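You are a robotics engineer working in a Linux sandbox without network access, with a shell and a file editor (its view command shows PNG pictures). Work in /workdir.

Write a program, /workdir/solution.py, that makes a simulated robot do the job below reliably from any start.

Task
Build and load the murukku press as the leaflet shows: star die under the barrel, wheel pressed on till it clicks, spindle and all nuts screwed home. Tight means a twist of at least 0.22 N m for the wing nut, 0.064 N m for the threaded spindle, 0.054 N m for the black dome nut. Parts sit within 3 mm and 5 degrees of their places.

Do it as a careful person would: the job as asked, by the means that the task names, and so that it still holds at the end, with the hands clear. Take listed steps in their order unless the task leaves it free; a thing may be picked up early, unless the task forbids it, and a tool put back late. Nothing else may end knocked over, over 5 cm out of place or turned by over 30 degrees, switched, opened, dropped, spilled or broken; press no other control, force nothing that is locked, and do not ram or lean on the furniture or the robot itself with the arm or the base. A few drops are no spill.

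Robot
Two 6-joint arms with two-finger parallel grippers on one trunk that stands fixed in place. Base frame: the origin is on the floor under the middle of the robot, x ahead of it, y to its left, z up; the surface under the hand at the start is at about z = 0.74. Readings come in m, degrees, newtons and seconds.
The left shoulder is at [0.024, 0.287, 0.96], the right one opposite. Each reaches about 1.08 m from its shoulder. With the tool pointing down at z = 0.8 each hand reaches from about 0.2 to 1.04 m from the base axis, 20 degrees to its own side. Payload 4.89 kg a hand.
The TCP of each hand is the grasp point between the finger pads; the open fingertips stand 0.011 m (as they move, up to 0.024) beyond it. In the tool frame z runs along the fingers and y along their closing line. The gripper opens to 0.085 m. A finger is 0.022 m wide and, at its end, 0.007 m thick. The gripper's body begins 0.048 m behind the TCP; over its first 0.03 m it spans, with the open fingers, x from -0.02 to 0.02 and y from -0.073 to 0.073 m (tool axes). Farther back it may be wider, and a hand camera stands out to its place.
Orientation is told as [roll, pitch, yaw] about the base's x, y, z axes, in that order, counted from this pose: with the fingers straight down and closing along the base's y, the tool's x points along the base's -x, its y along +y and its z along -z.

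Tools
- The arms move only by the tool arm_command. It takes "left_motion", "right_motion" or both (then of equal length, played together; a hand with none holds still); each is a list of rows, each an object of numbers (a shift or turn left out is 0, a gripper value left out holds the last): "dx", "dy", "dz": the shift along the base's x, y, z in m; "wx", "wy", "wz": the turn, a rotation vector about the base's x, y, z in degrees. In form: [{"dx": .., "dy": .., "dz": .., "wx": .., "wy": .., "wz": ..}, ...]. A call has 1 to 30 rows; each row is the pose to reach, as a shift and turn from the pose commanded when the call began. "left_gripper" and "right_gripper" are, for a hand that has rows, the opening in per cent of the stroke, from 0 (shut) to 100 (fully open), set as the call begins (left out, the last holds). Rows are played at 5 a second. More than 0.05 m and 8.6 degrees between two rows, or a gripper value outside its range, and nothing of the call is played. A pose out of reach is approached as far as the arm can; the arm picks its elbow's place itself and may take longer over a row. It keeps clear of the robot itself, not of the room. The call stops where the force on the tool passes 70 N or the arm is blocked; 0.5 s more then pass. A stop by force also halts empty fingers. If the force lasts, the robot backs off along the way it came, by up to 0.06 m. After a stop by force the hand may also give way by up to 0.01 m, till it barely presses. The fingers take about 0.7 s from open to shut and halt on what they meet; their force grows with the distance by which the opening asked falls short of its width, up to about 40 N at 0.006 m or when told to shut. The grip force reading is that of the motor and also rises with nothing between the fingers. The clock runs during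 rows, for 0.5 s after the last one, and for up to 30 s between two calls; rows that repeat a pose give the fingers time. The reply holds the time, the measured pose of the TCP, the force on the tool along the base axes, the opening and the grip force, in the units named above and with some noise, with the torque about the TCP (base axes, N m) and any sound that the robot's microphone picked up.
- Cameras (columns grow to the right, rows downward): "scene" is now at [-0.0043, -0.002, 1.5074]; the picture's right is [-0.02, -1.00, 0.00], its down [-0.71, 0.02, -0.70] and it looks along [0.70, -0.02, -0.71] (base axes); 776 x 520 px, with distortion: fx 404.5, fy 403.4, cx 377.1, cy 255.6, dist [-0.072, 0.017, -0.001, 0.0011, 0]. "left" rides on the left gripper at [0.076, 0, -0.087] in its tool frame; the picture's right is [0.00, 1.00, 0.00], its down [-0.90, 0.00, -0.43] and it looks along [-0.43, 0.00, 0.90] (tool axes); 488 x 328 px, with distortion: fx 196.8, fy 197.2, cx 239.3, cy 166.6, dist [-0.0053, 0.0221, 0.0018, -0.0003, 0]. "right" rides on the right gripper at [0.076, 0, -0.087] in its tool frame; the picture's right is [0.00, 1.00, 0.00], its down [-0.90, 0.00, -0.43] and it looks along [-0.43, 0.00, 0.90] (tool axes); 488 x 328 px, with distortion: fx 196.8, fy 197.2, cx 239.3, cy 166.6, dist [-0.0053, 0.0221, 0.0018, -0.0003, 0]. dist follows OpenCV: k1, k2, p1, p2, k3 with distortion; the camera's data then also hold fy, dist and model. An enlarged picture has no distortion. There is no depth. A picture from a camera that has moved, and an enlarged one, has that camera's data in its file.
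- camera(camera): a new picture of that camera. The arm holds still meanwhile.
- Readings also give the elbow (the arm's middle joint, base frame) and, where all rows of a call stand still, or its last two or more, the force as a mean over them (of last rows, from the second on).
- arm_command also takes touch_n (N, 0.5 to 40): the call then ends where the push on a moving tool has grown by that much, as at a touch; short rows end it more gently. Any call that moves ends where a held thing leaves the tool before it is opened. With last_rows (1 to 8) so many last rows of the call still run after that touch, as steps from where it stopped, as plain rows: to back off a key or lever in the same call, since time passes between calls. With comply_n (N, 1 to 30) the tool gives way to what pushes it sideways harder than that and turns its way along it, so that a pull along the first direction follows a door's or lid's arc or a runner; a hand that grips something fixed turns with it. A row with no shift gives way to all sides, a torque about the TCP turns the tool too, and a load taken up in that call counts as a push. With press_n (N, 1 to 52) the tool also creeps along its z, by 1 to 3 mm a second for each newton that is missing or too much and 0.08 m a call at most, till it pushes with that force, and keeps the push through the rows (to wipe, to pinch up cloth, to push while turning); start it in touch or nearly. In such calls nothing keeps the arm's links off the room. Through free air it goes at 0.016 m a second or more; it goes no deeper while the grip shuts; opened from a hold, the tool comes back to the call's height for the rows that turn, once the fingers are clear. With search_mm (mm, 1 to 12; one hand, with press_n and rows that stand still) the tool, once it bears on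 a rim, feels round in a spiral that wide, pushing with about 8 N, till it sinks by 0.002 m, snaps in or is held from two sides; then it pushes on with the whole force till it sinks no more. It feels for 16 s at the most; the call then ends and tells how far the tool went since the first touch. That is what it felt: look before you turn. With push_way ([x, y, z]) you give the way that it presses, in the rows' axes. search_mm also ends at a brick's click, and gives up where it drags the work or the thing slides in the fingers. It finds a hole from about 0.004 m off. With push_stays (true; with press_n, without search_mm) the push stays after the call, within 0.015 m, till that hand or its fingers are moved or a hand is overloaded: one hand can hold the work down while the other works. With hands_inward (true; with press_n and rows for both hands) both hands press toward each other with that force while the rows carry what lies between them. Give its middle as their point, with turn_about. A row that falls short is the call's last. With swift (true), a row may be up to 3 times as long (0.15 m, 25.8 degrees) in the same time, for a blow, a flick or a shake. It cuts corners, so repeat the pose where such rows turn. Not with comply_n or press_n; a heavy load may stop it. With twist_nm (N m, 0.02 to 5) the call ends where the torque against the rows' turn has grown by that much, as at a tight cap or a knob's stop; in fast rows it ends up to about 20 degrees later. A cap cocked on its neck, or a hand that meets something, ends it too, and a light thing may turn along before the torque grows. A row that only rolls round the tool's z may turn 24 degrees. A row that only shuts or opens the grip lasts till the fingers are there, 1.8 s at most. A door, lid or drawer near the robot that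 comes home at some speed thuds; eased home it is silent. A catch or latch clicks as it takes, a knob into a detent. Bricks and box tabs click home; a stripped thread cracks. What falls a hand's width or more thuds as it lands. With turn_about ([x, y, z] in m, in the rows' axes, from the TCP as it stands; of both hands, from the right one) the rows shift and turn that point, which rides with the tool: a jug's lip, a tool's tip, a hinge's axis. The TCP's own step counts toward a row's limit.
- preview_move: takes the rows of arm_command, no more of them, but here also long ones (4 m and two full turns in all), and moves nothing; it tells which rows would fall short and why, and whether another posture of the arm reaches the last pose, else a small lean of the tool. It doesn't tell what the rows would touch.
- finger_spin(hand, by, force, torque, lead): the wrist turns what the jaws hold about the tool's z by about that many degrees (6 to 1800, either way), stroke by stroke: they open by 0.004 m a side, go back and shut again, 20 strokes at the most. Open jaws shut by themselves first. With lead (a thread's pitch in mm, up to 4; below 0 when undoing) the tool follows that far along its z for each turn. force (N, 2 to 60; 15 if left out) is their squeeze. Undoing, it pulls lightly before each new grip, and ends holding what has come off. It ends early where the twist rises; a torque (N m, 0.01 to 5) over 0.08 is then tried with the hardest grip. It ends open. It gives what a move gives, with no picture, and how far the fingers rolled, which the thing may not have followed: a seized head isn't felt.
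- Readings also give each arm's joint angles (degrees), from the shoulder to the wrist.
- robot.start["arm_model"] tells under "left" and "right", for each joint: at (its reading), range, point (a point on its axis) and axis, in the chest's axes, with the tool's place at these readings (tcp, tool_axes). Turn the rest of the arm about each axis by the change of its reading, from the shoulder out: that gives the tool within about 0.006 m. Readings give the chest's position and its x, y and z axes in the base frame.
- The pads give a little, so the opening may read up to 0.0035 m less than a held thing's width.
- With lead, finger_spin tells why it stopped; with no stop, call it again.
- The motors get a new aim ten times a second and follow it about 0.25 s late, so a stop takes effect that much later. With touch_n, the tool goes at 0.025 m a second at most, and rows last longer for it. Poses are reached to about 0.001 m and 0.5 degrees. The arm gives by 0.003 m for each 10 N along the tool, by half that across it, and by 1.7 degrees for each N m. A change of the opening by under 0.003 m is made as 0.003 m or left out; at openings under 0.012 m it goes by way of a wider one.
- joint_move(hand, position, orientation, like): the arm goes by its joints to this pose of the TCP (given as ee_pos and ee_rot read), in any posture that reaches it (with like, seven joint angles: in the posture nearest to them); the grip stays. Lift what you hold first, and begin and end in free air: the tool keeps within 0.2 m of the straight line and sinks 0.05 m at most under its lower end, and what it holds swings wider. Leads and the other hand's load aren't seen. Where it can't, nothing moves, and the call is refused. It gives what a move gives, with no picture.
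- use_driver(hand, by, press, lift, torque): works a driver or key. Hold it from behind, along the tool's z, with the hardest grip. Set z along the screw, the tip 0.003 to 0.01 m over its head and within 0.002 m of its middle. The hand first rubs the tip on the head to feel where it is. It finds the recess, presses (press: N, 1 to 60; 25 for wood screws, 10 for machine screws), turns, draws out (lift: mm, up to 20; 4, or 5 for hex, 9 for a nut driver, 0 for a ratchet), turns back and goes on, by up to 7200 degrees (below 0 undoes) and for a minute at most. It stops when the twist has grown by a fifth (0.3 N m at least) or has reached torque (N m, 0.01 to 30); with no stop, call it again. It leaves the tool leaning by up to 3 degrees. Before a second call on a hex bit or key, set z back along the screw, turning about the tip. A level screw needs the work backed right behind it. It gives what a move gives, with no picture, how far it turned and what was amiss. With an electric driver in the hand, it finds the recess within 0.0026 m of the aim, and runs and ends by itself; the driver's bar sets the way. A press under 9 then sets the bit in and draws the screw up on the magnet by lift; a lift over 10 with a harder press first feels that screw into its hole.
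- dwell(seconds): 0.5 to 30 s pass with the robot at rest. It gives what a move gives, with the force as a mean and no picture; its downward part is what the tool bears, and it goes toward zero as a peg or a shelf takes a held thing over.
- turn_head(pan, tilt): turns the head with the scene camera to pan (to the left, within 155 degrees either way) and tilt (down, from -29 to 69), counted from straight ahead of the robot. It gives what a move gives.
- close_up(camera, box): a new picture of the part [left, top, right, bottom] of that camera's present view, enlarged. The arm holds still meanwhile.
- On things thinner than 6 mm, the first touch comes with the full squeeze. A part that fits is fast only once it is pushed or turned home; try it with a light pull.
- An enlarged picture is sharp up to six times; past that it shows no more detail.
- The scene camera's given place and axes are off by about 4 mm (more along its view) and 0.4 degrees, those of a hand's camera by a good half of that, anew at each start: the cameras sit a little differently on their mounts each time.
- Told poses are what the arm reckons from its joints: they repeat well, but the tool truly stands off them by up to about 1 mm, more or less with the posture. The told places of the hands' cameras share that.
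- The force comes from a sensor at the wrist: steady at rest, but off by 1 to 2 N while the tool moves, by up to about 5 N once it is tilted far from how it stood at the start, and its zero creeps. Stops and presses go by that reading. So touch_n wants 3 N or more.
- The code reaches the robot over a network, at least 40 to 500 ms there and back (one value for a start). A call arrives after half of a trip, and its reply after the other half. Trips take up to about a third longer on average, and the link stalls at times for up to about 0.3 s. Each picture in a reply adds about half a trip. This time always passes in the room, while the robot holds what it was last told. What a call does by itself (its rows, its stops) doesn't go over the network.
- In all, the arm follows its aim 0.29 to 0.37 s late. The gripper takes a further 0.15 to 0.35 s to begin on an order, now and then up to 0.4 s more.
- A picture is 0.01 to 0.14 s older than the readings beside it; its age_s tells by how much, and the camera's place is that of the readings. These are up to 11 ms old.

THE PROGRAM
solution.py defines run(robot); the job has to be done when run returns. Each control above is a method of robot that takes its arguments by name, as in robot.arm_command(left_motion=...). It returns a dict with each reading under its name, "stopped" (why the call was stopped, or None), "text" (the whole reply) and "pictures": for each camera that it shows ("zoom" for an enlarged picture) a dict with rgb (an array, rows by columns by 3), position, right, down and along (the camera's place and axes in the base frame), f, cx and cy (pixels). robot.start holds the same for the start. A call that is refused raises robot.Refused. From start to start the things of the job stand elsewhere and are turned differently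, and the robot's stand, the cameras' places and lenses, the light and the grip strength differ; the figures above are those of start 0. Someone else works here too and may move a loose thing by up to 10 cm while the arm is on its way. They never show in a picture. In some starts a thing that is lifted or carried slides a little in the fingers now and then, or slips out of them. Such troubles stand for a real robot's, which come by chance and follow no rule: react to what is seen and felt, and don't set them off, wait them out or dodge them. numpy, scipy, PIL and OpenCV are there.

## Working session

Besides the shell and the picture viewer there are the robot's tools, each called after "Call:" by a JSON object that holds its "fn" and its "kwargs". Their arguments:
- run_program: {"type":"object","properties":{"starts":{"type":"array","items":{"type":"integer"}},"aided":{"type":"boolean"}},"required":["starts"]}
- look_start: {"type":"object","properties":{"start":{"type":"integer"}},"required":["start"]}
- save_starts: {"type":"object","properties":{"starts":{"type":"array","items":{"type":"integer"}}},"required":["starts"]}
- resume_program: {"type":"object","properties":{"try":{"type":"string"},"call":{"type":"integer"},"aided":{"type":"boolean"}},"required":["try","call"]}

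Start 0 reads:
time: 0.0
left_ee_pos: [0.5397, 0.1508, 1.0876]
left_ee_rot: [0.0, 0.0, 0.0]
left_force: [0.0, 0.0, 0.0]
left_torque: [0.0, 0.0, 0.0]
left_width: 0.0853
left_grasp_force: 0.1
left_joint angles: [15.2, 6.1, 0.0, 91.8, 97.9, 90.0, 15.2]
left_elbow: [0.1011, 0.4009, 1.383]
right_ee_pos: [0.593, -0.4259, 1.108]
right_ee_rot: [0.0, 0.0, 0.0]
right_force: [0.0, 0.0, 0.0]
right_torque: [0.0, 0.0, 0.0]
right_width: 0.0853
right_grasp_force: 0.1
right_joint angles: [-15.2, 3.4, 0.0, 91.6, 95.0, 90.0, -15.2]
right_elbow: [0.0861, -0.4198, 1.384]
chest position: [-0.0001, 0.0001, 0.9599]
chest axes: [[1.0, 0.0, 0.0], [0.0, 1.0, 0.0], [0.0, 0.0, 1.0]]
head pan, tilt: [-1.4, 45.5]
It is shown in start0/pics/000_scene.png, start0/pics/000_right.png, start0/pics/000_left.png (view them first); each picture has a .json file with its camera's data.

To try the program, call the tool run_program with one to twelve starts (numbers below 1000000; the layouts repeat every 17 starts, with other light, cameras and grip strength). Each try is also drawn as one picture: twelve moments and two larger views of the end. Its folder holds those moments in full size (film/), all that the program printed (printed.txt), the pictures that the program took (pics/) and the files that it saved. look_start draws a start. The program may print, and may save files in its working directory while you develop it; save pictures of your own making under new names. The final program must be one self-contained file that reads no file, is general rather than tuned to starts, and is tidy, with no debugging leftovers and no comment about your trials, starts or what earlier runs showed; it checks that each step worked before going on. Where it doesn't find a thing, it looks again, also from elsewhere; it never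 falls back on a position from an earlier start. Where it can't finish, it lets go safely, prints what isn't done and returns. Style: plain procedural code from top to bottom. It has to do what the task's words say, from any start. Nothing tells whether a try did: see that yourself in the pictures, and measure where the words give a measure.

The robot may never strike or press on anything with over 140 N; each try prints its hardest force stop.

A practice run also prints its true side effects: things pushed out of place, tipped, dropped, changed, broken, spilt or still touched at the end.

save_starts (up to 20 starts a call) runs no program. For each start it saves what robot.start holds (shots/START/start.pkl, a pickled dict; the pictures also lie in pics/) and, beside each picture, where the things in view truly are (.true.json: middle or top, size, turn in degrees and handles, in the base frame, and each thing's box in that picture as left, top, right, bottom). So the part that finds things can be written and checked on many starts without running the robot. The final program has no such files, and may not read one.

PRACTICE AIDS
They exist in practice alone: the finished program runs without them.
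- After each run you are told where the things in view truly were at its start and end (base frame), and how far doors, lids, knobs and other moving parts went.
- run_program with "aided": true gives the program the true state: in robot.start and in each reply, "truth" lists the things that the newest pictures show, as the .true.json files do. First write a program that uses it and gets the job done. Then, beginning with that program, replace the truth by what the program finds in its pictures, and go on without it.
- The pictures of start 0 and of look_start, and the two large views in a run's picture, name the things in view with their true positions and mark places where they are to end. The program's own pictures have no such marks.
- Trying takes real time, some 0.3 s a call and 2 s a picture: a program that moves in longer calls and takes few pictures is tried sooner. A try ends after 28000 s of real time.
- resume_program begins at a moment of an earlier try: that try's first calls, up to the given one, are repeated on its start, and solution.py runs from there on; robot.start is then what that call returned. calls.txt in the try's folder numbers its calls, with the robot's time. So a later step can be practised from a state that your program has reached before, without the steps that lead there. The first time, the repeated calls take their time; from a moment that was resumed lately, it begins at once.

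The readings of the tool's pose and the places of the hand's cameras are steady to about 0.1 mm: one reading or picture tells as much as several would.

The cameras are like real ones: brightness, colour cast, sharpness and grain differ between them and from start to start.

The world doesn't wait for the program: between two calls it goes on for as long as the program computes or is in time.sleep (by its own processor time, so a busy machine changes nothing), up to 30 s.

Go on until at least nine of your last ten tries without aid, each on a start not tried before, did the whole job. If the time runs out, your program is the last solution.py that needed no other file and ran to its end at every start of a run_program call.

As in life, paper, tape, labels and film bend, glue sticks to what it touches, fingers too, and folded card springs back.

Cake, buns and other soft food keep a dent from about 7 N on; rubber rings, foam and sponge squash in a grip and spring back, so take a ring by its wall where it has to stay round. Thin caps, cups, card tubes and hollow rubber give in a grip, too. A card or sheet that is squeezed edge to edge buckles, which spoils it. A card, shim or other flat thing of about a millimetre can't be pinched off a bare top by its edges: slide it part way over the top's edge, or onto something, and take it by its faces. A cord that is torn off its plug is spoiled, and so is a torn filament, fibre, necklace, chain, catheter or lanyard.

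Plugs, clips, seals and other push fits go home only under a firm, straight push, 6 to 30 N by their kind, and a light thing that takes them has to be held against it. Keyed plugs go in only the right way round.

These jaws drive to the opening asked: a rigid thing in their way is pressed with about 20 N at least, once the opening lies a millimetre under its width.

```bash
cd /workdir; ls -laR . | head -50; cat start0/pics/*.json; nproc; free -g; python3 -c "import cv2, scipy, numpy; print(cv2.__version__, scipy.__version__, numpy.__version__)"; pip list 2>/dev/null
```

```text
.:
total 16
drwxr-xr-x  4 agent agent 4096 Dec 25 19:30 .
drwxr-xr-x 22 root  root  4096 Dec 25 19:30 ..
drwxr-xr-x  2 agent agent 4096 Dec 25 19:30 pics
drwxr-xr-x  3 agent agent 4096 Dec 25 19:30 start0

./pics:
total 8
drwxr-xr-x 2 agent agent 4096 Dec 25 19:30 .
drwxr-xr-x 4 agent agent 4096 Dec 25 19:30 ..

./start0:
total 12
drwxr-xr-x 3 agent agent 4096 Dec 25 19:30 .
drwxr-xr-x 4 agent agent 4096 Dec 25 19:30 ..
drwxr-xr-x 2 agent agent 4096 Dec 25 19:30 pics

./start0/pics:
total 1100
drwxr-xr-x 2 agent agent   4096 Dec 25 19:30 .
drwxr-xr-x 3 agent agent   4096 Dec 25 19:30 ..
-rw-r--r-- 1 agent agent    274 Jan  1  1970 000_left.json
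-rw-r--r-- 1 agent agent 236076 Jan  1  1970 000_left.png
-rw-r--r-- 1 agent agent    274 Jan  1  1970 000_right.json
-rw-r--r-- 1 agent agent 241392 Jan  1  1970 000_right.png
-rw-r--r-- 1 agent agent    274 Jan  1  1970 000_scene.json
-rw-r--r-- 1 agent agent 625215 Jan  1  1970 000_scene.png
{"position": [0.464, 0.1505, 1.1746], "right": [-0.0016, 1.0, -0.0007], "down": [0.9027, 0.0018, 0.4302], "along": [0.4302, 0.0001, -0.9027], "f": 196.8, "cx": 239.3, "cy": 166.6, "fy": 197.2, "dist": [-0.0053, 0.0221, 0.0018, -0.0003, 0], "model": "radial", "age_s": 0.026}{"position": [0.5181, -0.4261, 1.1956], "right": [-0.0009, 1.0, -0.0001], "down": [0.903, 0.0008, 0.4296], "along": [0.4296, 0.0004, -0.903], "f": 196.8, "cx": 239.3, "cy": 166.6, "fy": 197.2, "dist": [-0.0053, 0.0221, 0.0018, -0.0003, 0], "model": "radial", "age_s": 0.026}{"position": [-0.0043, -0.002, 1.5074], "right": [-0.0243, -0.9997, 0.0], "down": [-0.7136, 0.0173, -0.7003], "along": [0.7001, -0.017, -0.7138], "f": 404.5, "cx": 377.1, "cy": 255.6, "fy": 403.4, "dist": [-0.072, 0.017, -0.001, 0.0011, 0], "model": "radial", "age_s": 0.03}2
               total        used        free      shared  buff/cache   available
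Mem:               3           0           3           0           0           3
Swap:              0           0           0
4.12.0 1.16.1 2.3.5
```

View /workdir/start0/pics/000_scene.png

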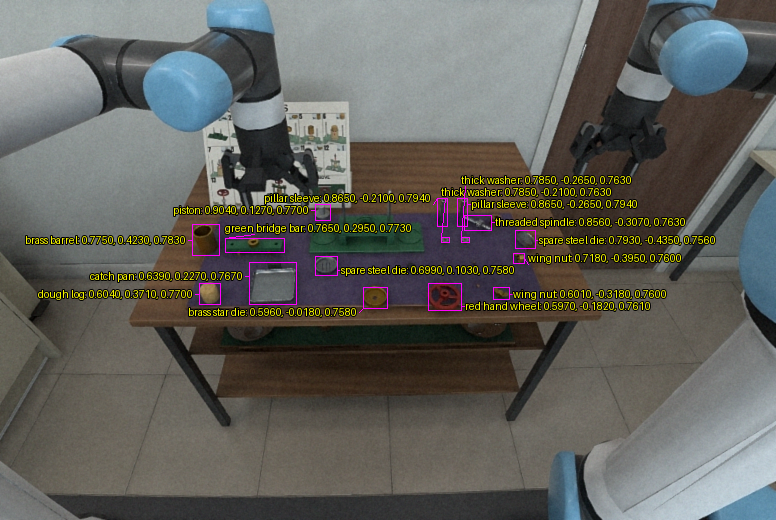

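View /workdir/start0/pics/000_right.png

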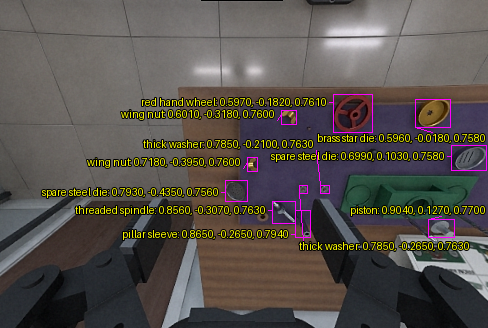

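View /workdir/start0/pics/000_left.png

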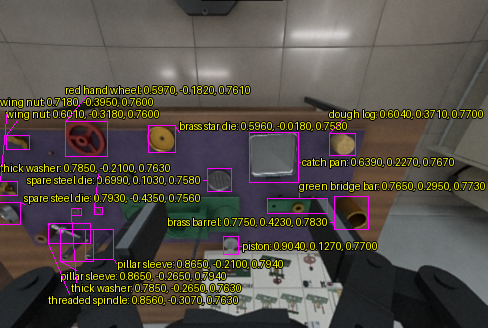

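Call:
{"fn": "save_starts", "kwargs": {"starts": [0,1,2,3,4,5,6,7,8,9,10,11,12,13,14,15,16]}}

```text
shots/0: start.pkl, pics/000_scene.true.json, pics/000_right.true.json, pics/000_left.true.json
shots/1: start.pkl, pics/000_scene.true.json, pics/000_right.true.json, pics/000_left.true.json
shots/2: start.pkl, pics/000_scene.true.json, pics/000_right.true.json, pics/000_left.true.json
shots/3: start.pkl, pics/000_scene.true.json, pics/000_right.true.json, pics/000_left.true.json
shots/4: start.pkl, pics/000_scene.true.json, pics/000_right.true.json, pics/000_left.true.json
shots/5: start.pkl, pics/000_scene.true.json, pics/000_right.true.json, pics/000_left.true.json
shots/6: start.pkl, pics/000_scene.true.json, pics/000_right.true.json, pics/000_left.true.json
shots/7: start.pkl, pics/000_scene.true.json, pics/000_right.true.json, pics/000_left.true.json
shots/8: start.pkl, pics/000_scene.true.json, pics/000_right.true.json, pics/000_left.true.json
shots/9: start.pkl, pics/000_scene.true.json, pics/000_right.true.json, pics/000_left.true.json
shots/10: start.pkl, pics/000_scene.true.json, pics/000_right.true.json, pics/000_left.true.json
shots/11: start.pkl, pics/000_scene.true.json, pics/000_right.true.json, pics/000_left.true.json
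shots/12: start.pkl, pics/000_scene.true.json, pics/000_right.true.json, pics/000_left.true.json
shots/13: start.pkl, pics/000_scene.true.json, pics/000_right.true.json, pics/000_left.true.json
shots/14: start.pkl, pics/000_scene.true.json, pics/000_right.true.json, pics/000_left.true.json
shots/15: start.pkl, pics/000_scene.true.json, pics/000_right.true.json, pics/000_left.true.json
shots/16: start.pkl, pics/000_scene.true.json, pics/000_right.true.json, pics/000_left.true.json
```

Call:
{"fn": "look_start", "kwargs": {"start": 1}}

```text
time: 0.0
left_ee_pos: [0.5312, 0.1799, 1.0537]
left_ee_rot: [0.0, 0.0, 0.0]
left_force: [0.0, 0.0, 0.0]
left_torque: [0.0, 0.0, 0.0]
left_width: 0.0851
left_grasp_force: 0.0
left_joint angles: [12.3, 4.0, 0.0, 99.0, 103.0, 90.0, 12.4]
left_elbow: [0.0871, 0.407, 1.384]
right_ee_pos: [0.695, -0.4051, 1.0319]
right_ee_rot: [0.0, 0.0, 0.0]
right_force: [0.0, 0.0, 0.0]
right_torque: [0.0, 0.0, 0.0]
right_width: 0.0851
right_grasp_force: 0.0
right_joint angles: [-10.8, 19.0, 0.0, 83.9, 103.0, 90.0, -10.9]
right_elbow: [0.1981, -0.439, 1.3618]
chest position: [-0.0001, 0.0, 0.9599]
chest axes: [[1.0, 0.0, 0.0], [0.0, 1.0, 0.0], [0.0, 0.0, 1.0]]
head pan, tilt: [3.3, 43.3]
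pictures: runs/002_start1/pics/000_scene.png, runs/002_start1/pics/000_right.png, runs/002_start1/pics/000_left.png
```

```bash
cd /workdir; ls shots/0 shots/0/pics; cat shots/0/pics/000_scene.true.json; echo; python3 -c "
import pickle
d=pickle.load(open('shots/0/start.pkl','rb'))
for k,v in d.items():
    if k!='pictures': print(k, v)
    else:
        for c in v: print(c, {a:(b if a!='rgb' else b.shape) for a,b in v[c].items()})
"
```

```text
shots/0:
pics
start.pkl

shots/0/pics:
000_left.json
000_left.png
000_left.true.json
000_right.json
000_right.png
000_right.true.json
000_scene.json
000_scene.png
000_scene.true.json
{"time_s": 0.0, "things": [{"name": "catch pan", "centre": [0.639, 0.227, 0.767], "size": [0.104, 0.108, 0.03], "yaw": 93.0, "tilt": 0, "foot_top_z": [0.752, 0.782], "box": [249, 262, 296, 304]}, {"name": "brass star die", "centre": [0.596, -0.018, 0.758], "size": [0.056, 0.056, 0.012], "yaw": -88.0, "tilt": 0, "foot_top_z": [0.752, 0.764], "box": [363, 287, 387, 308]}, {"name": "spare steel die", "centre": [0.699, 0.103, 0.758], "size": [0.056, 0.056, 0.012], "yaw": 6.0, "tilt": 0, "foot_top_z": [0.752, 0.764], "box": [315, 256, 337, 275]}, {"name": "spare steel die", "centre": [0.793, -0.435, 0.756], "size": [0.056, 0.056, 0.012], "yaw": 137.0, "tilt": 24, "foot_top_z": [0.735, 0.778], "box": [515, 230, 535, 248]}, {"name": "brass barrel", "centre": [0.775, 0.423, 0.783], "size": [0.049, 0.049, 0.062], "yaw": -137.0, "tilt": 0, "foot_top_z": [0.752, 0.814], "box": [192, 224, 219, 255]}, {"name": "dough log", "centre": [0.604, 0.371, 0.77], "size": [0.039, 0.039, 0.036], "yaw": -42.0, "tilt": 0, "foot_top_z": [0.752, 0.788], "box": [199, 283, 220, 304]}, {"name": "piston", "centre": [0.904, 0.127, 0.77], "size": [0.042, 0.042, 0.036], "yaw": -93.0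, "tilt": 0, "foot_top_z": [0.752, 0.788], "box": [315, 204, 330, 220]}, {"name": "green bridge bar", "centre": [0.765, 0.295, 0.773], "size": [0.146, 0.03, 0.022], "yaw": -90.0, "tilt": 0, "foot_top_z": [0.762, 0.784], "box": [225, 238, 284, 252]}, {"name": "pillar sleeve", "centre": [0.865, -0.21, 0.794], "size": [0.016, 0.015, 0.084], "yaw": -90.0, "tilt": 0, "foot_top_z": [0.752, 0.836], "box": [437, 198, 447, 226]}, {"name": "thick washer", "centre": [0.785, -0.21, 0.763], "size": [0.02, 0.019, 0.002], "yaw": -90.0, "tilt": 0, "foot_top_z": [0.762, 0.764], "box": [441, 237, 449, 242]}, {"name": "pillar sleeve", "centre": [0.865, -0.265, 0.794], "size": [0.016, 0.015, 0.084], "yaw": -90.0, "tilt": 0, "foot_top_z": [0.752, 0.836], "box": [457, 198, 467, 226]}, {"name": "thick washer", "centre": [0.785, -0.265, 0.763], "size": [0.02, 0.019, 0.002], "yaw": -90.0, "tilt": 0, "foot_top_z": [0.762, 0.764], "box": [461, 237, 469, 242]}, {"name": "wing nut", "centre": [0.601, -0.318, 0.76], "size": [0.037, 0.016, 0.02], "yaw": 54.0, "tilt": 90, "foot_top_z": [0.752, 0.768], "box": [493, 287, 509, 299]}, {"name": "wing nut", "centre": [0.718, -0.395, 0.76], "size": [0.037, 0.016, 0.02], "yaw": -171.0, "tilt": 90, "foot_top_z": [0.752, 0.768], "box": [513, 253, 524, 263]}, {"name": "threaded spindle", "centre": [0.856, -0.307, 0.763], "size": [0.026, 0.026, 0.098], "yaw": -17.0, "tilt": 83, "foot_top_z": [0.742, 0.784], "box": [464, 215, 491, 230]}, {"name": "red hand wheel", "centre": [0.597, -0.182, 0.761], "size": [0.078, 0.076, 0.018], "yaw": -10.0, "tilt": 0, "foot_top_z": [0.752, 0.77], "box": [428, 283, 461, 310]}]}
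stopped None
text time: 0.0
left_ee_pos: [0.5397, 0.1508, 1.0876]
left_ee_rot: [0.0, 0.0, 0.0]
left_force: [0.0, 0.0, 0.0]
left_torque: [0.0, 0.0, 0.0]
left_width: 0.0853
left_grasp_force: 0.1
left_joint angles: [15.2, 6.1, 0.0, 91.8, 97.9, 90.0, 15.2]
left_elbow: [0.1011, 0.4009, 1.383]
right_ee_pos: [0.593, -0.4259, 1.108]
right_ee_rot: [0.0, 0.0, 0.0]
right_force: [0.0, 0.0, 0.0]
right_torque: [0.0, 0.0, 0.0]
right_width: 0.0853
right_grasp_force: 0.1
right_joint angles: [-15.2, 3.4, 0.0, 91.6, 95.0, 90.0, -15.2]
right_elbow: [0.0861, -0.4198, 1.384]
chest position: [-0.0001, 0.0001, 0.9599]
chest axes: [[1.0, 0.0, 0.0], [0.0, 1.0, 0.0], [0.0, 0.0, 1.0]]
head pan, tilt: [-1.4, 45.5]
time 0.0
left_ee_pos [0.5397, 0.1508, 1.0876]
left_ee_rot [0.0, 0.0, 0.0]
left_force [0.0, 0.0, 0.0]
left_torque [0.0, 0.0, 0.0]
left_width 0.0853
left_grasp_force 0.1
left_joint angles [15.2, 6.1, 0.0, 91.8, 97.9, 90.0, 15.2]
left_elbow [0.1011, 0.4009, 1.383]
right_ee_pos [0.593, -0.4259, 1.108]
right_ee_rot [0.0, 0.0, 0.0]
right_force [0.0, 0.0, 0.0]
right_torque [0.0, 0.0, 0.0]
right_width 0.0853
right_grasp_force 0.1
right_joint angles [-15.2, 3.4, 0.0, 91.6, 95.0, 90.0, -15.2]
right_elbow [0.0861, -0.4198, 1.384]
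chest position [-0.0001, 0.0001, 0.9599]
chest axes [[1.0, 0.0, 0.0], [0.0, 1.0, 0.0], [0.0, 0.0, 1.0]]
head pan, tilt [-1.4, 45.5]
scene {'position': array([-0.0043, -0.002 ,  1.5074]), 'right': array([-0.0243, -0.9997,  0.    ]), 'down': array([-0.7136,  0.0173, -0.7003]), 'along': array([ 0.7001, -0.017 , -0.7138]), 'f': 404.5, 'cx': 377.1, 'cy': 255.6, 'fy': 403.4, 'dist': array([-0.072 ,  0.017 , -0.001 ,  0.0011,  0.    ]), 'model': 'radial', 'age_s': 0.03, 'rgb': (520, 776, 3)}
right {'position': array([ 0.5181, -0.4261,  1.1956]), 'right': array([-9.e-04,  1.e+00, -1.e-04]), 'down': array([9.030e-01, 8.000e-04, 4.296e-01]), 'along': array([ 4.296e-01,  4.000e-04, -9.030e-01]), 'f': 196.8, 'cx': 239.3, 'cy': 166.6, 'fy': 197.2, 'dist': array([-0.0053,  0.0221,  0.0018, -0.0003,  0.    ]), 'model': 'radial', 'age_s': 0.026, 'rgb': (328, 488, 3)}
left {'position': array([0.464 , 0.1505, 1.1746]), 'right': array([-1.6e-03,  1.0e+00, -7.0e-04]), 'down': array([0.9027, 0.0018, 0.4302]), 'along': array([ 4.302e-01,  1.000e-04, -9.027e-01]), 'f': 196.8, 'cx': 239.3, 'cy': 166.6, 'fy': 197.2, 'dist': array([-0.0053,  0.0221,  0.0018, -0.0003,  0.    ]), 'model': 'radial', 'age_s': 0.026, 'rgb': (328, 488, 3)}
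arm_model {'left': {'at': [15.2, 6.05, 0.0, 91.75, 97.86, 89.98, 15.25], 'range': [[-170.0, 170.0], [-95.0, 112.0], [0.0, 0.0], [2.0, 164.0], [-66.0, 273.0], [-170.0, 170.0], [-175.0, 175.0]], 'point': [[0.06, 0.42, 0.0], [0.0238, 0.2868, 0.0], [0.0238, 0.2868, 0.0], [0.1014, 0.4015, 0.4226], [0.4762, 0.2996, 0.3694], [0.4429, 0.1771, 0.3694], [0.5395, 0.1508, 0.2695]], 'axis': [[0.0, 0.0, -1.0], [0.2623, 0.965, 0.0], [0.0, 0.0, 0.0], [0.2623, 0.965, 0.0], [-0.2623, -0.965, 0.0], [0.965, -0.2623, 0.0009], [-0.0008, 0.0006, 1.0]], 'slides': [False, False, False, False, False, False, False], 'tcp': [0.5396, 0.1507, 0.1275], 'tool_axes': [[-1.0, -0.0007, -0.0008], [-0.0007, 1.0, -0.0006], [0.0008, -0.0006, -1.0]]}, 'right': {'at': [-15.21, 3.41, 0.0, 91.59, 95.0, 89.99, -15.22], 'range': [[-170.0, 170.0], [-95.0, 112.0], [0.0, 0.0], [2.0, 164.0], [-66.0, 273.0], [-170.0, 170.0], [-175.0, 175.0]], 'point': [[0.06, -0.42, 0.0], [0.0962, -0.2868, 0.0], [0.0962, -0.2868, 0.0], [0.0862, -0.4199, 0.4242], [0.4631, -0.5223, 0.3901], [0.4964, -0.3998, 0.3901], [0.5929, -0.426, 0.2901]], 'axis': [[0.0, 0.0, 1.0], [0.2623, 0.965, 0.0], [0.0, 0.0, 0.0], [0.2623, 0.965, 0.0], [-0.2623, -0.965, 0.0], [-0.965, 0.2623, 0.0], [0.0, 0.0001, -1.0]], 'slides': [False, False, False, False, False, False, False], 'tcp': [0.5929, -0.426, 0.1481], 'tool_axes': [[-1.0, -0.0002, 0.0], [-0.0002, 1.0, 0.0001], [0.0, 0.0001, -1.0]]}}
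```

View /workdir/runs/002_start1/pics/000_scene.png

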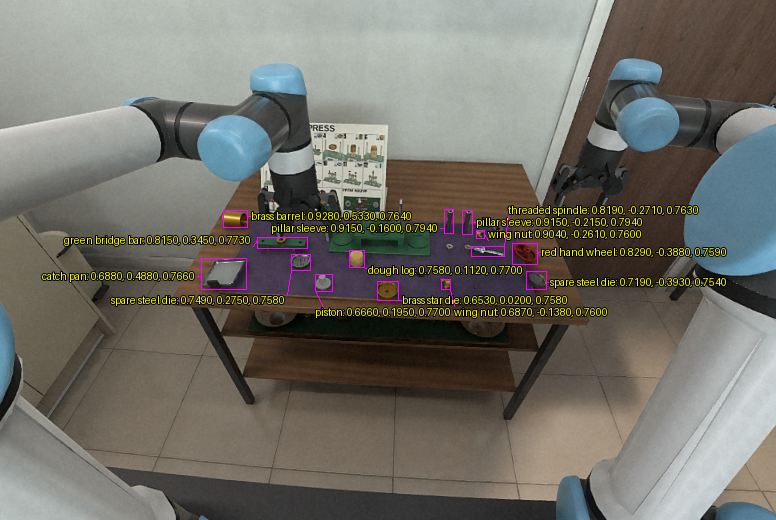

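```bash
cd /workdir; cat > solution.py <<'EOF'
import numpy as np
def run(robot):
    rows=[{"dx":-0.1*i/10,"dy":0.4*i/10,"dz":0.05*i/10} for i in range(1,11)]
    r=robot.arm_command(left_motion=rows)
    print(r["text"])
    print(r.keys(), r["pictures"].keys())
    r=robot.camera(camera="scene")
    print(r["text"])
    for box in ([195,95,360,215],[200,100,280,160],[270,100,355,160],[200,150,280,215],[270,150,355,215],[300,180,430,270],[420,180,550,270],[180,210,310,310],[420,240,550,320],[290,230,420,320]):
        r=robot.close_up(camera="scene",box=box)
        print(r["text"], {k:(v if k!='rgb' else v.shape) for k,v in r["pictures"]["zoom"].items()})
EOF
```

```text
(no output)
```

Call:
{"fn": "run_program", "kwargs": {"starts": [0]}}

```text
start 0: the program ran to its end; ended at 5 s after 12 calls; force stops 0; side effects: none; picture: runs/003_start0/film.png
truly, at the start (base frame, m): catch pan middle [0.639, 0.227, 0.767], turned 93.0 degrees; brass star die middle [0.596, -0.018, 0.758], turned -88.0 degrees; spare steel die middle [0.699, 0.103, 0.758], turned 6.0 degrees; spare steel die middle [0.793, -0.435, 0.756], turned 137.0 degrees; brass barrel middle [0.775, 0.423, 0.783], turned -137.0 degrees; dough log middle [0.604, 0.371, 0.77], turned -42.0 degrees; piston middle [0.904, 0.127, 0.77], turned -93.0 degrees; green bridge bar middle [0.765, 0.295, 0.773], turned -90.0 degrees; pillar sleeve middle [0.865, -0.21, 0.794], turned -90.0 degrees; thick washer middle [0.785, -0.21, 0.763], turned -90.0 degrees; pillar sleeve middle [0.865, -0.265, 0.794], turned -90.0 degrees; thick washer middle [0.785, -0.265, 0.763], turned -90.0 degrees; wing nut middle [0.601, -0.318, 0.76], turned 54.0 degrees; wing nut middle [0.718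, -0.395, 0.76], turned -171.0 degrees; threaded spindle middle [0.856, -0.307, 0.763], turned -17.0 degrees; red hand wheel middle [0.597, -0.182, 0.761], turned -10.0 degrees
truly, at the end (base frame, m): catch pan middle [0.639, 0.227, 0.767], turned 93.0 degrees; brass star die middle [0.596, -0.018, 0.758], turned -88.0 degrees; spare steel die middle [0.699, 0.103, 0.758], turned 6.0 degrees; spare steel die middle [0.793, -0.435, 0.756], turned 137.0 degrees; brass barrel middle [0.775, 0.423, 0.783], turned -137.0 degrees; dough log middle [0.604, 0.371, 0.77], turned -42.0 degrees; piston middle [0.904, 0.127, 0.77], turned -93.0 degrees; green bridge bar middle [0.765, 0.295, 0.773], turned -90.0 degrees; pillar sleeve middle [0.865, -0.21, 0.794], turned -90.0 degrees; thick washer middle [0.785, -0.21, 0.763], turned -90.0 degrees; pillar sleeve middle [0.865, -0.265, 0.794], turned -90.0 degrees; thick washer middle [0.785, -0.265, 0.763], turned -90.0 degrees; wing nut middle [0.601, -0.318, 0.76], turned 54.0 degrees; wing nut middle [0.718, -0.395, 0.76], turned -171.0 degrees; threaded spindle middle [0.856, -0.307, 0.763], turned -17.0 degrees; red hand wheel middle [0.597, -0.182, 0.761], turned -10.0 degrees
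: 1315.0, 'age_s': 0.039, 'rgb': (519, 776, 3)}
8.37 times; it has an f, cx and cy of its own {'position': array([-0.0043, -0.002 ,  1.5074]), 'right': array([-0.0243, -0.9997,  0.    ]), 'down': array([-0.7136,  0.0174, -0.7003]), 'along': array([ 0.7001, -0.017 , -0.7138]), 'f': 3384.5, 'cx': 935.9, 'cy': 1324.6, 'age_s': 0.037, 'rgb': (519, 776, 3)}
7.77 times; it has an f, cx and cy of its own {'position': array([-0.0043, -0.002 ,  1.5074]), 'right': array([-0.0243, -0.9997,  0.    ]), 'down': array([-0.7136,  0.0173, -0.7003]), 'along': array([ 0.7001, -0.017 , -0.7138]), 'f': 3142.1, 'cx': 1468.5, 'cy': 837.0, 'age_s': 0.021, 'rgb': (519, 776, 3)}
7.85 times; it has an f, cx and cy of its own {'position': array([-0.0043, -0.002 ,  1.5074]), 'right': array([-0.0243, -0.9997,  0.    ]), 'down': array([-0.7136,  0.0174, -0.7003]), 'along': array([ 0.7001, -0.017 , -0.7138]), 'f': 3175.8, 'cx': 899.4, 'cy': 839.0, 'age_s': 0.028, 'rgb': (519, 776, 3)}
5.73 times; it has an f, cx and cy of its own {'position': array([-0.0043, -0.002 ,  1.5074]), 'right': array([-0.0243, -0.9997,  0.    ]), 'down': array([-0.7136,  0.0173, -0.7003]), 'along': array([ 0.7001, -0.017 , -0.7138]), 'f': 2315.9, 'cx': 458.0, 'cy': 436.1, 'age_s': 0.022, 'rgb': (519, 776, 3)}
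5.68 times; it has an f, cx and cy of its own {'position': array([-0.0043, -0.002 ,  1.5074]), 'right': array([-0.0243, -0.9997,  0.    ]), 'down': array([-0.7136,  0.0174, -0.7003]), 'along': array([ 0.7001, -0.017 , -0.7138]), 'f': 2295.7, 'cx': -231.2, 'cy': 435.8, 'age_s': 0.04, 'rgb': (519, 776, 3)}
5.08 times; it has an f, cx and cy of its own {'position': array([-0.0043, -0.002 ,  1.5074]), 'right': array([-0.0243, -0.9997,  0.    ]), 'down': array([-0.7136,  0.0173, -0.7003]), 'along': array([ 0.7001, -0.017 , -0.7138]), 'f': 2056.6, 'cx': 1070.3, 'cy': 236.1, 'age_s': 0.047, 'rgb': (519, 776, 3)}
5.86 times; it has an f, cx and cy of its own {'position': array([-0.0043, -0.002 ,  1.5074]), 'right': array([-0.0243, -0.9997,  0.    ]), 'down': array([-0.7136,  0.0174, -0.7003]), 'along': array([ 0.7001, -0.017 , -0.7138]), 'f': 2372.0, 'cx': -251.8, 'cy': 113.7, 'age_s': 0.031, 'rgb': (519, 776, 3)}
5.73 times; it has an f, cx and cy of its own {'position': array([-0.0043, -0.002 ,  1.5074]), 'right': array([-0.0243, -0.9997,  0.    ]), 'down': array([-0.7136,  0.0174, -0.7003]), 'along': array([ 0.7001, -0.017 , -0.7138]), 'f': 2315.9, 'cx': 515.6, 'cy': 147.2, 'age_s': 0.039, 'rgb': (519, 776, 3)}
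```

```bash
cd /workdir; ls runs/003_start0 runs/003_start0/*/; head -c 2500 runs/003_start0/printed.txt; cat runs/003_start0/calls.txt
```

```text
runs/003_start0:
calls.txt
film
film.png
pics
printed.txt
solution.py

runs/003_start0/film/:
00_0s.png
01_0s.png
02_0s.png
03_3s.png
04_3s.png
05_3s.png
06_3s.png
07_3s.png
08_3s.png
09_5s.png
10_5s.png
11_5s.png

runs/003_start0/pics/:
000_left.json
000_left.png
000_right.json
000_right.png
000_scene.json
000_scene.png
002_scene.json
002_scene.png
003_zoom.json
003_zoom.png
004_zoom.json
004_zoom.png
005_zoom.json
005_zoom.png
006_zoom.json
006_zoom.png
007_zoom.json
007_zoom.png
008_zoom.json
008_zoom.png
009_zoom.json
009_zoom.png
010_zoom.json
010_zoom.png
011_zoom.json
011_zoom.png
012_zoom.json
012_zoom.png
time: 2.9
left_ee_pos: [0.4396, 0.5504, 1.1373]
left_ee_rot: [-0.2, -0.1, 0.0]
left_force: [-0.2, -0.3, 0.0]
left_torque: [0.04, -0.05, -0.02]
left_width: 0.0853
left_grasp_force: 0.0
left_joint angles: [-38.6, -15.5, 0.0, 104.1, 88.5, 89.8, -38.6]
left_elbow: [-0.025, 0.343, 1.369]
right_ee_pos: [0.593, -0.4257, 1.108]
right_ee_rot: [0.0, 0.0, 0.0]
right_force: [-0.1, 0.4, 0.0]
right_torque: [-0.05, -0.02, 0.0]
right_width: 0.0853
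right_grasp_force: 0.0
right_joint angles: [-15.2, 3.4, 0.0, 91.6, 95.0, 90.0, -15.2]
right_elbow: [0.0861, -0.4198, 1.384]
left joints allow a turn about the tool's z of: [130.0, -210.0]
chest position: [-0.0001, 0.0002, 0.9599]
chest axes: [[1.0, 0.0001, 0.0], [-0.0001, 1.0, -0.0001], [0.0, 0.0001, 1.0]]
head pan, tilt: [-1.4, 45.5]
dict_keys(['stopped', 'text', 'time', 'left_ee_pos', 'left_ee_rot', 'left_force', 'left_torque', 'left_width', 'left_grasp_force', 'left_joint angles', 'left_elbow', 'right_ee_pos', 'right_ee_rot', 'right_force', 'right_torque', 'right_width', 'right_grasp_force', 'right_joint angles', 'right_elbow', "left joints allow a turn about the tool's z of", 'chest position', 'chest axes', 'head pan, tilt', 'pictures']) dict_keys([])
taken
4.18 times; it has an f, cx and cy of its own {'position': array([-0.0043, -0.002 ,  1.5074]), 'right': array([-0.0243, -0.9997,  0.    ]), 'down': array([-0.7136,  0.0173, -0.7003]), 'along': array([ 0.7001, -0.017 , -0.7138]), 'f': 1689.8, 'cx': 814.2, 'cy': 689.4, 'age_s': 0.045, 'rgb': (519, 776, 3)}
8.24 times; it has an f, cx and cy of its own {'position': array([-0.0043, -0.002 ,  1.5074]), 'right': array([-0.0243, -0.9997,  0.    ]), 'down': array([-0.7136,  0.0173, -0.7003]), 'along': array([ 0.7001, -0.017 , -0.7138]), 'f': 3332.2, 'cx': 1539.0, 'cy': 1315.0, 'age_s': 0.039, 'rgb': (519, 776, 3)}
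8.37 times; it has an f, cx and cy of its own {'position': array([-0.0043, -0.002 ,  1.5074]), 'right': array([-0.0243, -0.9997,  0.    ]), 'down': array([-0.7136,  0.0174, -0.7003]), 'along': array([ 0.7001, -0.017 , -0.7138]), 'f': 3384.5, 'cx': 935.9, 'cy': 1324.6, 'age_s': 0.037, 'rgb': (519, 776, 3)}
7.77 times; it has an f, cx and cy of its own {'position': array([-0.0043, -0.002 ,  1.5074]), 'right': array([-0.0243, -0.9997,  0.    ]), 'down': array([-0.7136,  0.0173, -0.7003]), 'along': array([ 0.7001, -0.017 , -0.7138]), 'f': 3142.1, 'cx': 1468.5, 'cy': 837.0, 'age_s': 0.021, 'rgb': (519, 776, 3)}
7.85 times; it has an f, cx and cy of its own {'position': array1 2.9 s arm_command
2 3.0 s camera
3 3.1 s close_up
4 3.3 s close_up
5 3.4 s close_up
6 3.5 s close_up
7 3.7 s close_up
8 3.8 s close_up
9 4.0 s close_up
10 4.1 s close_up
11 4.3 s close_up
12 4.4 s close_up
```

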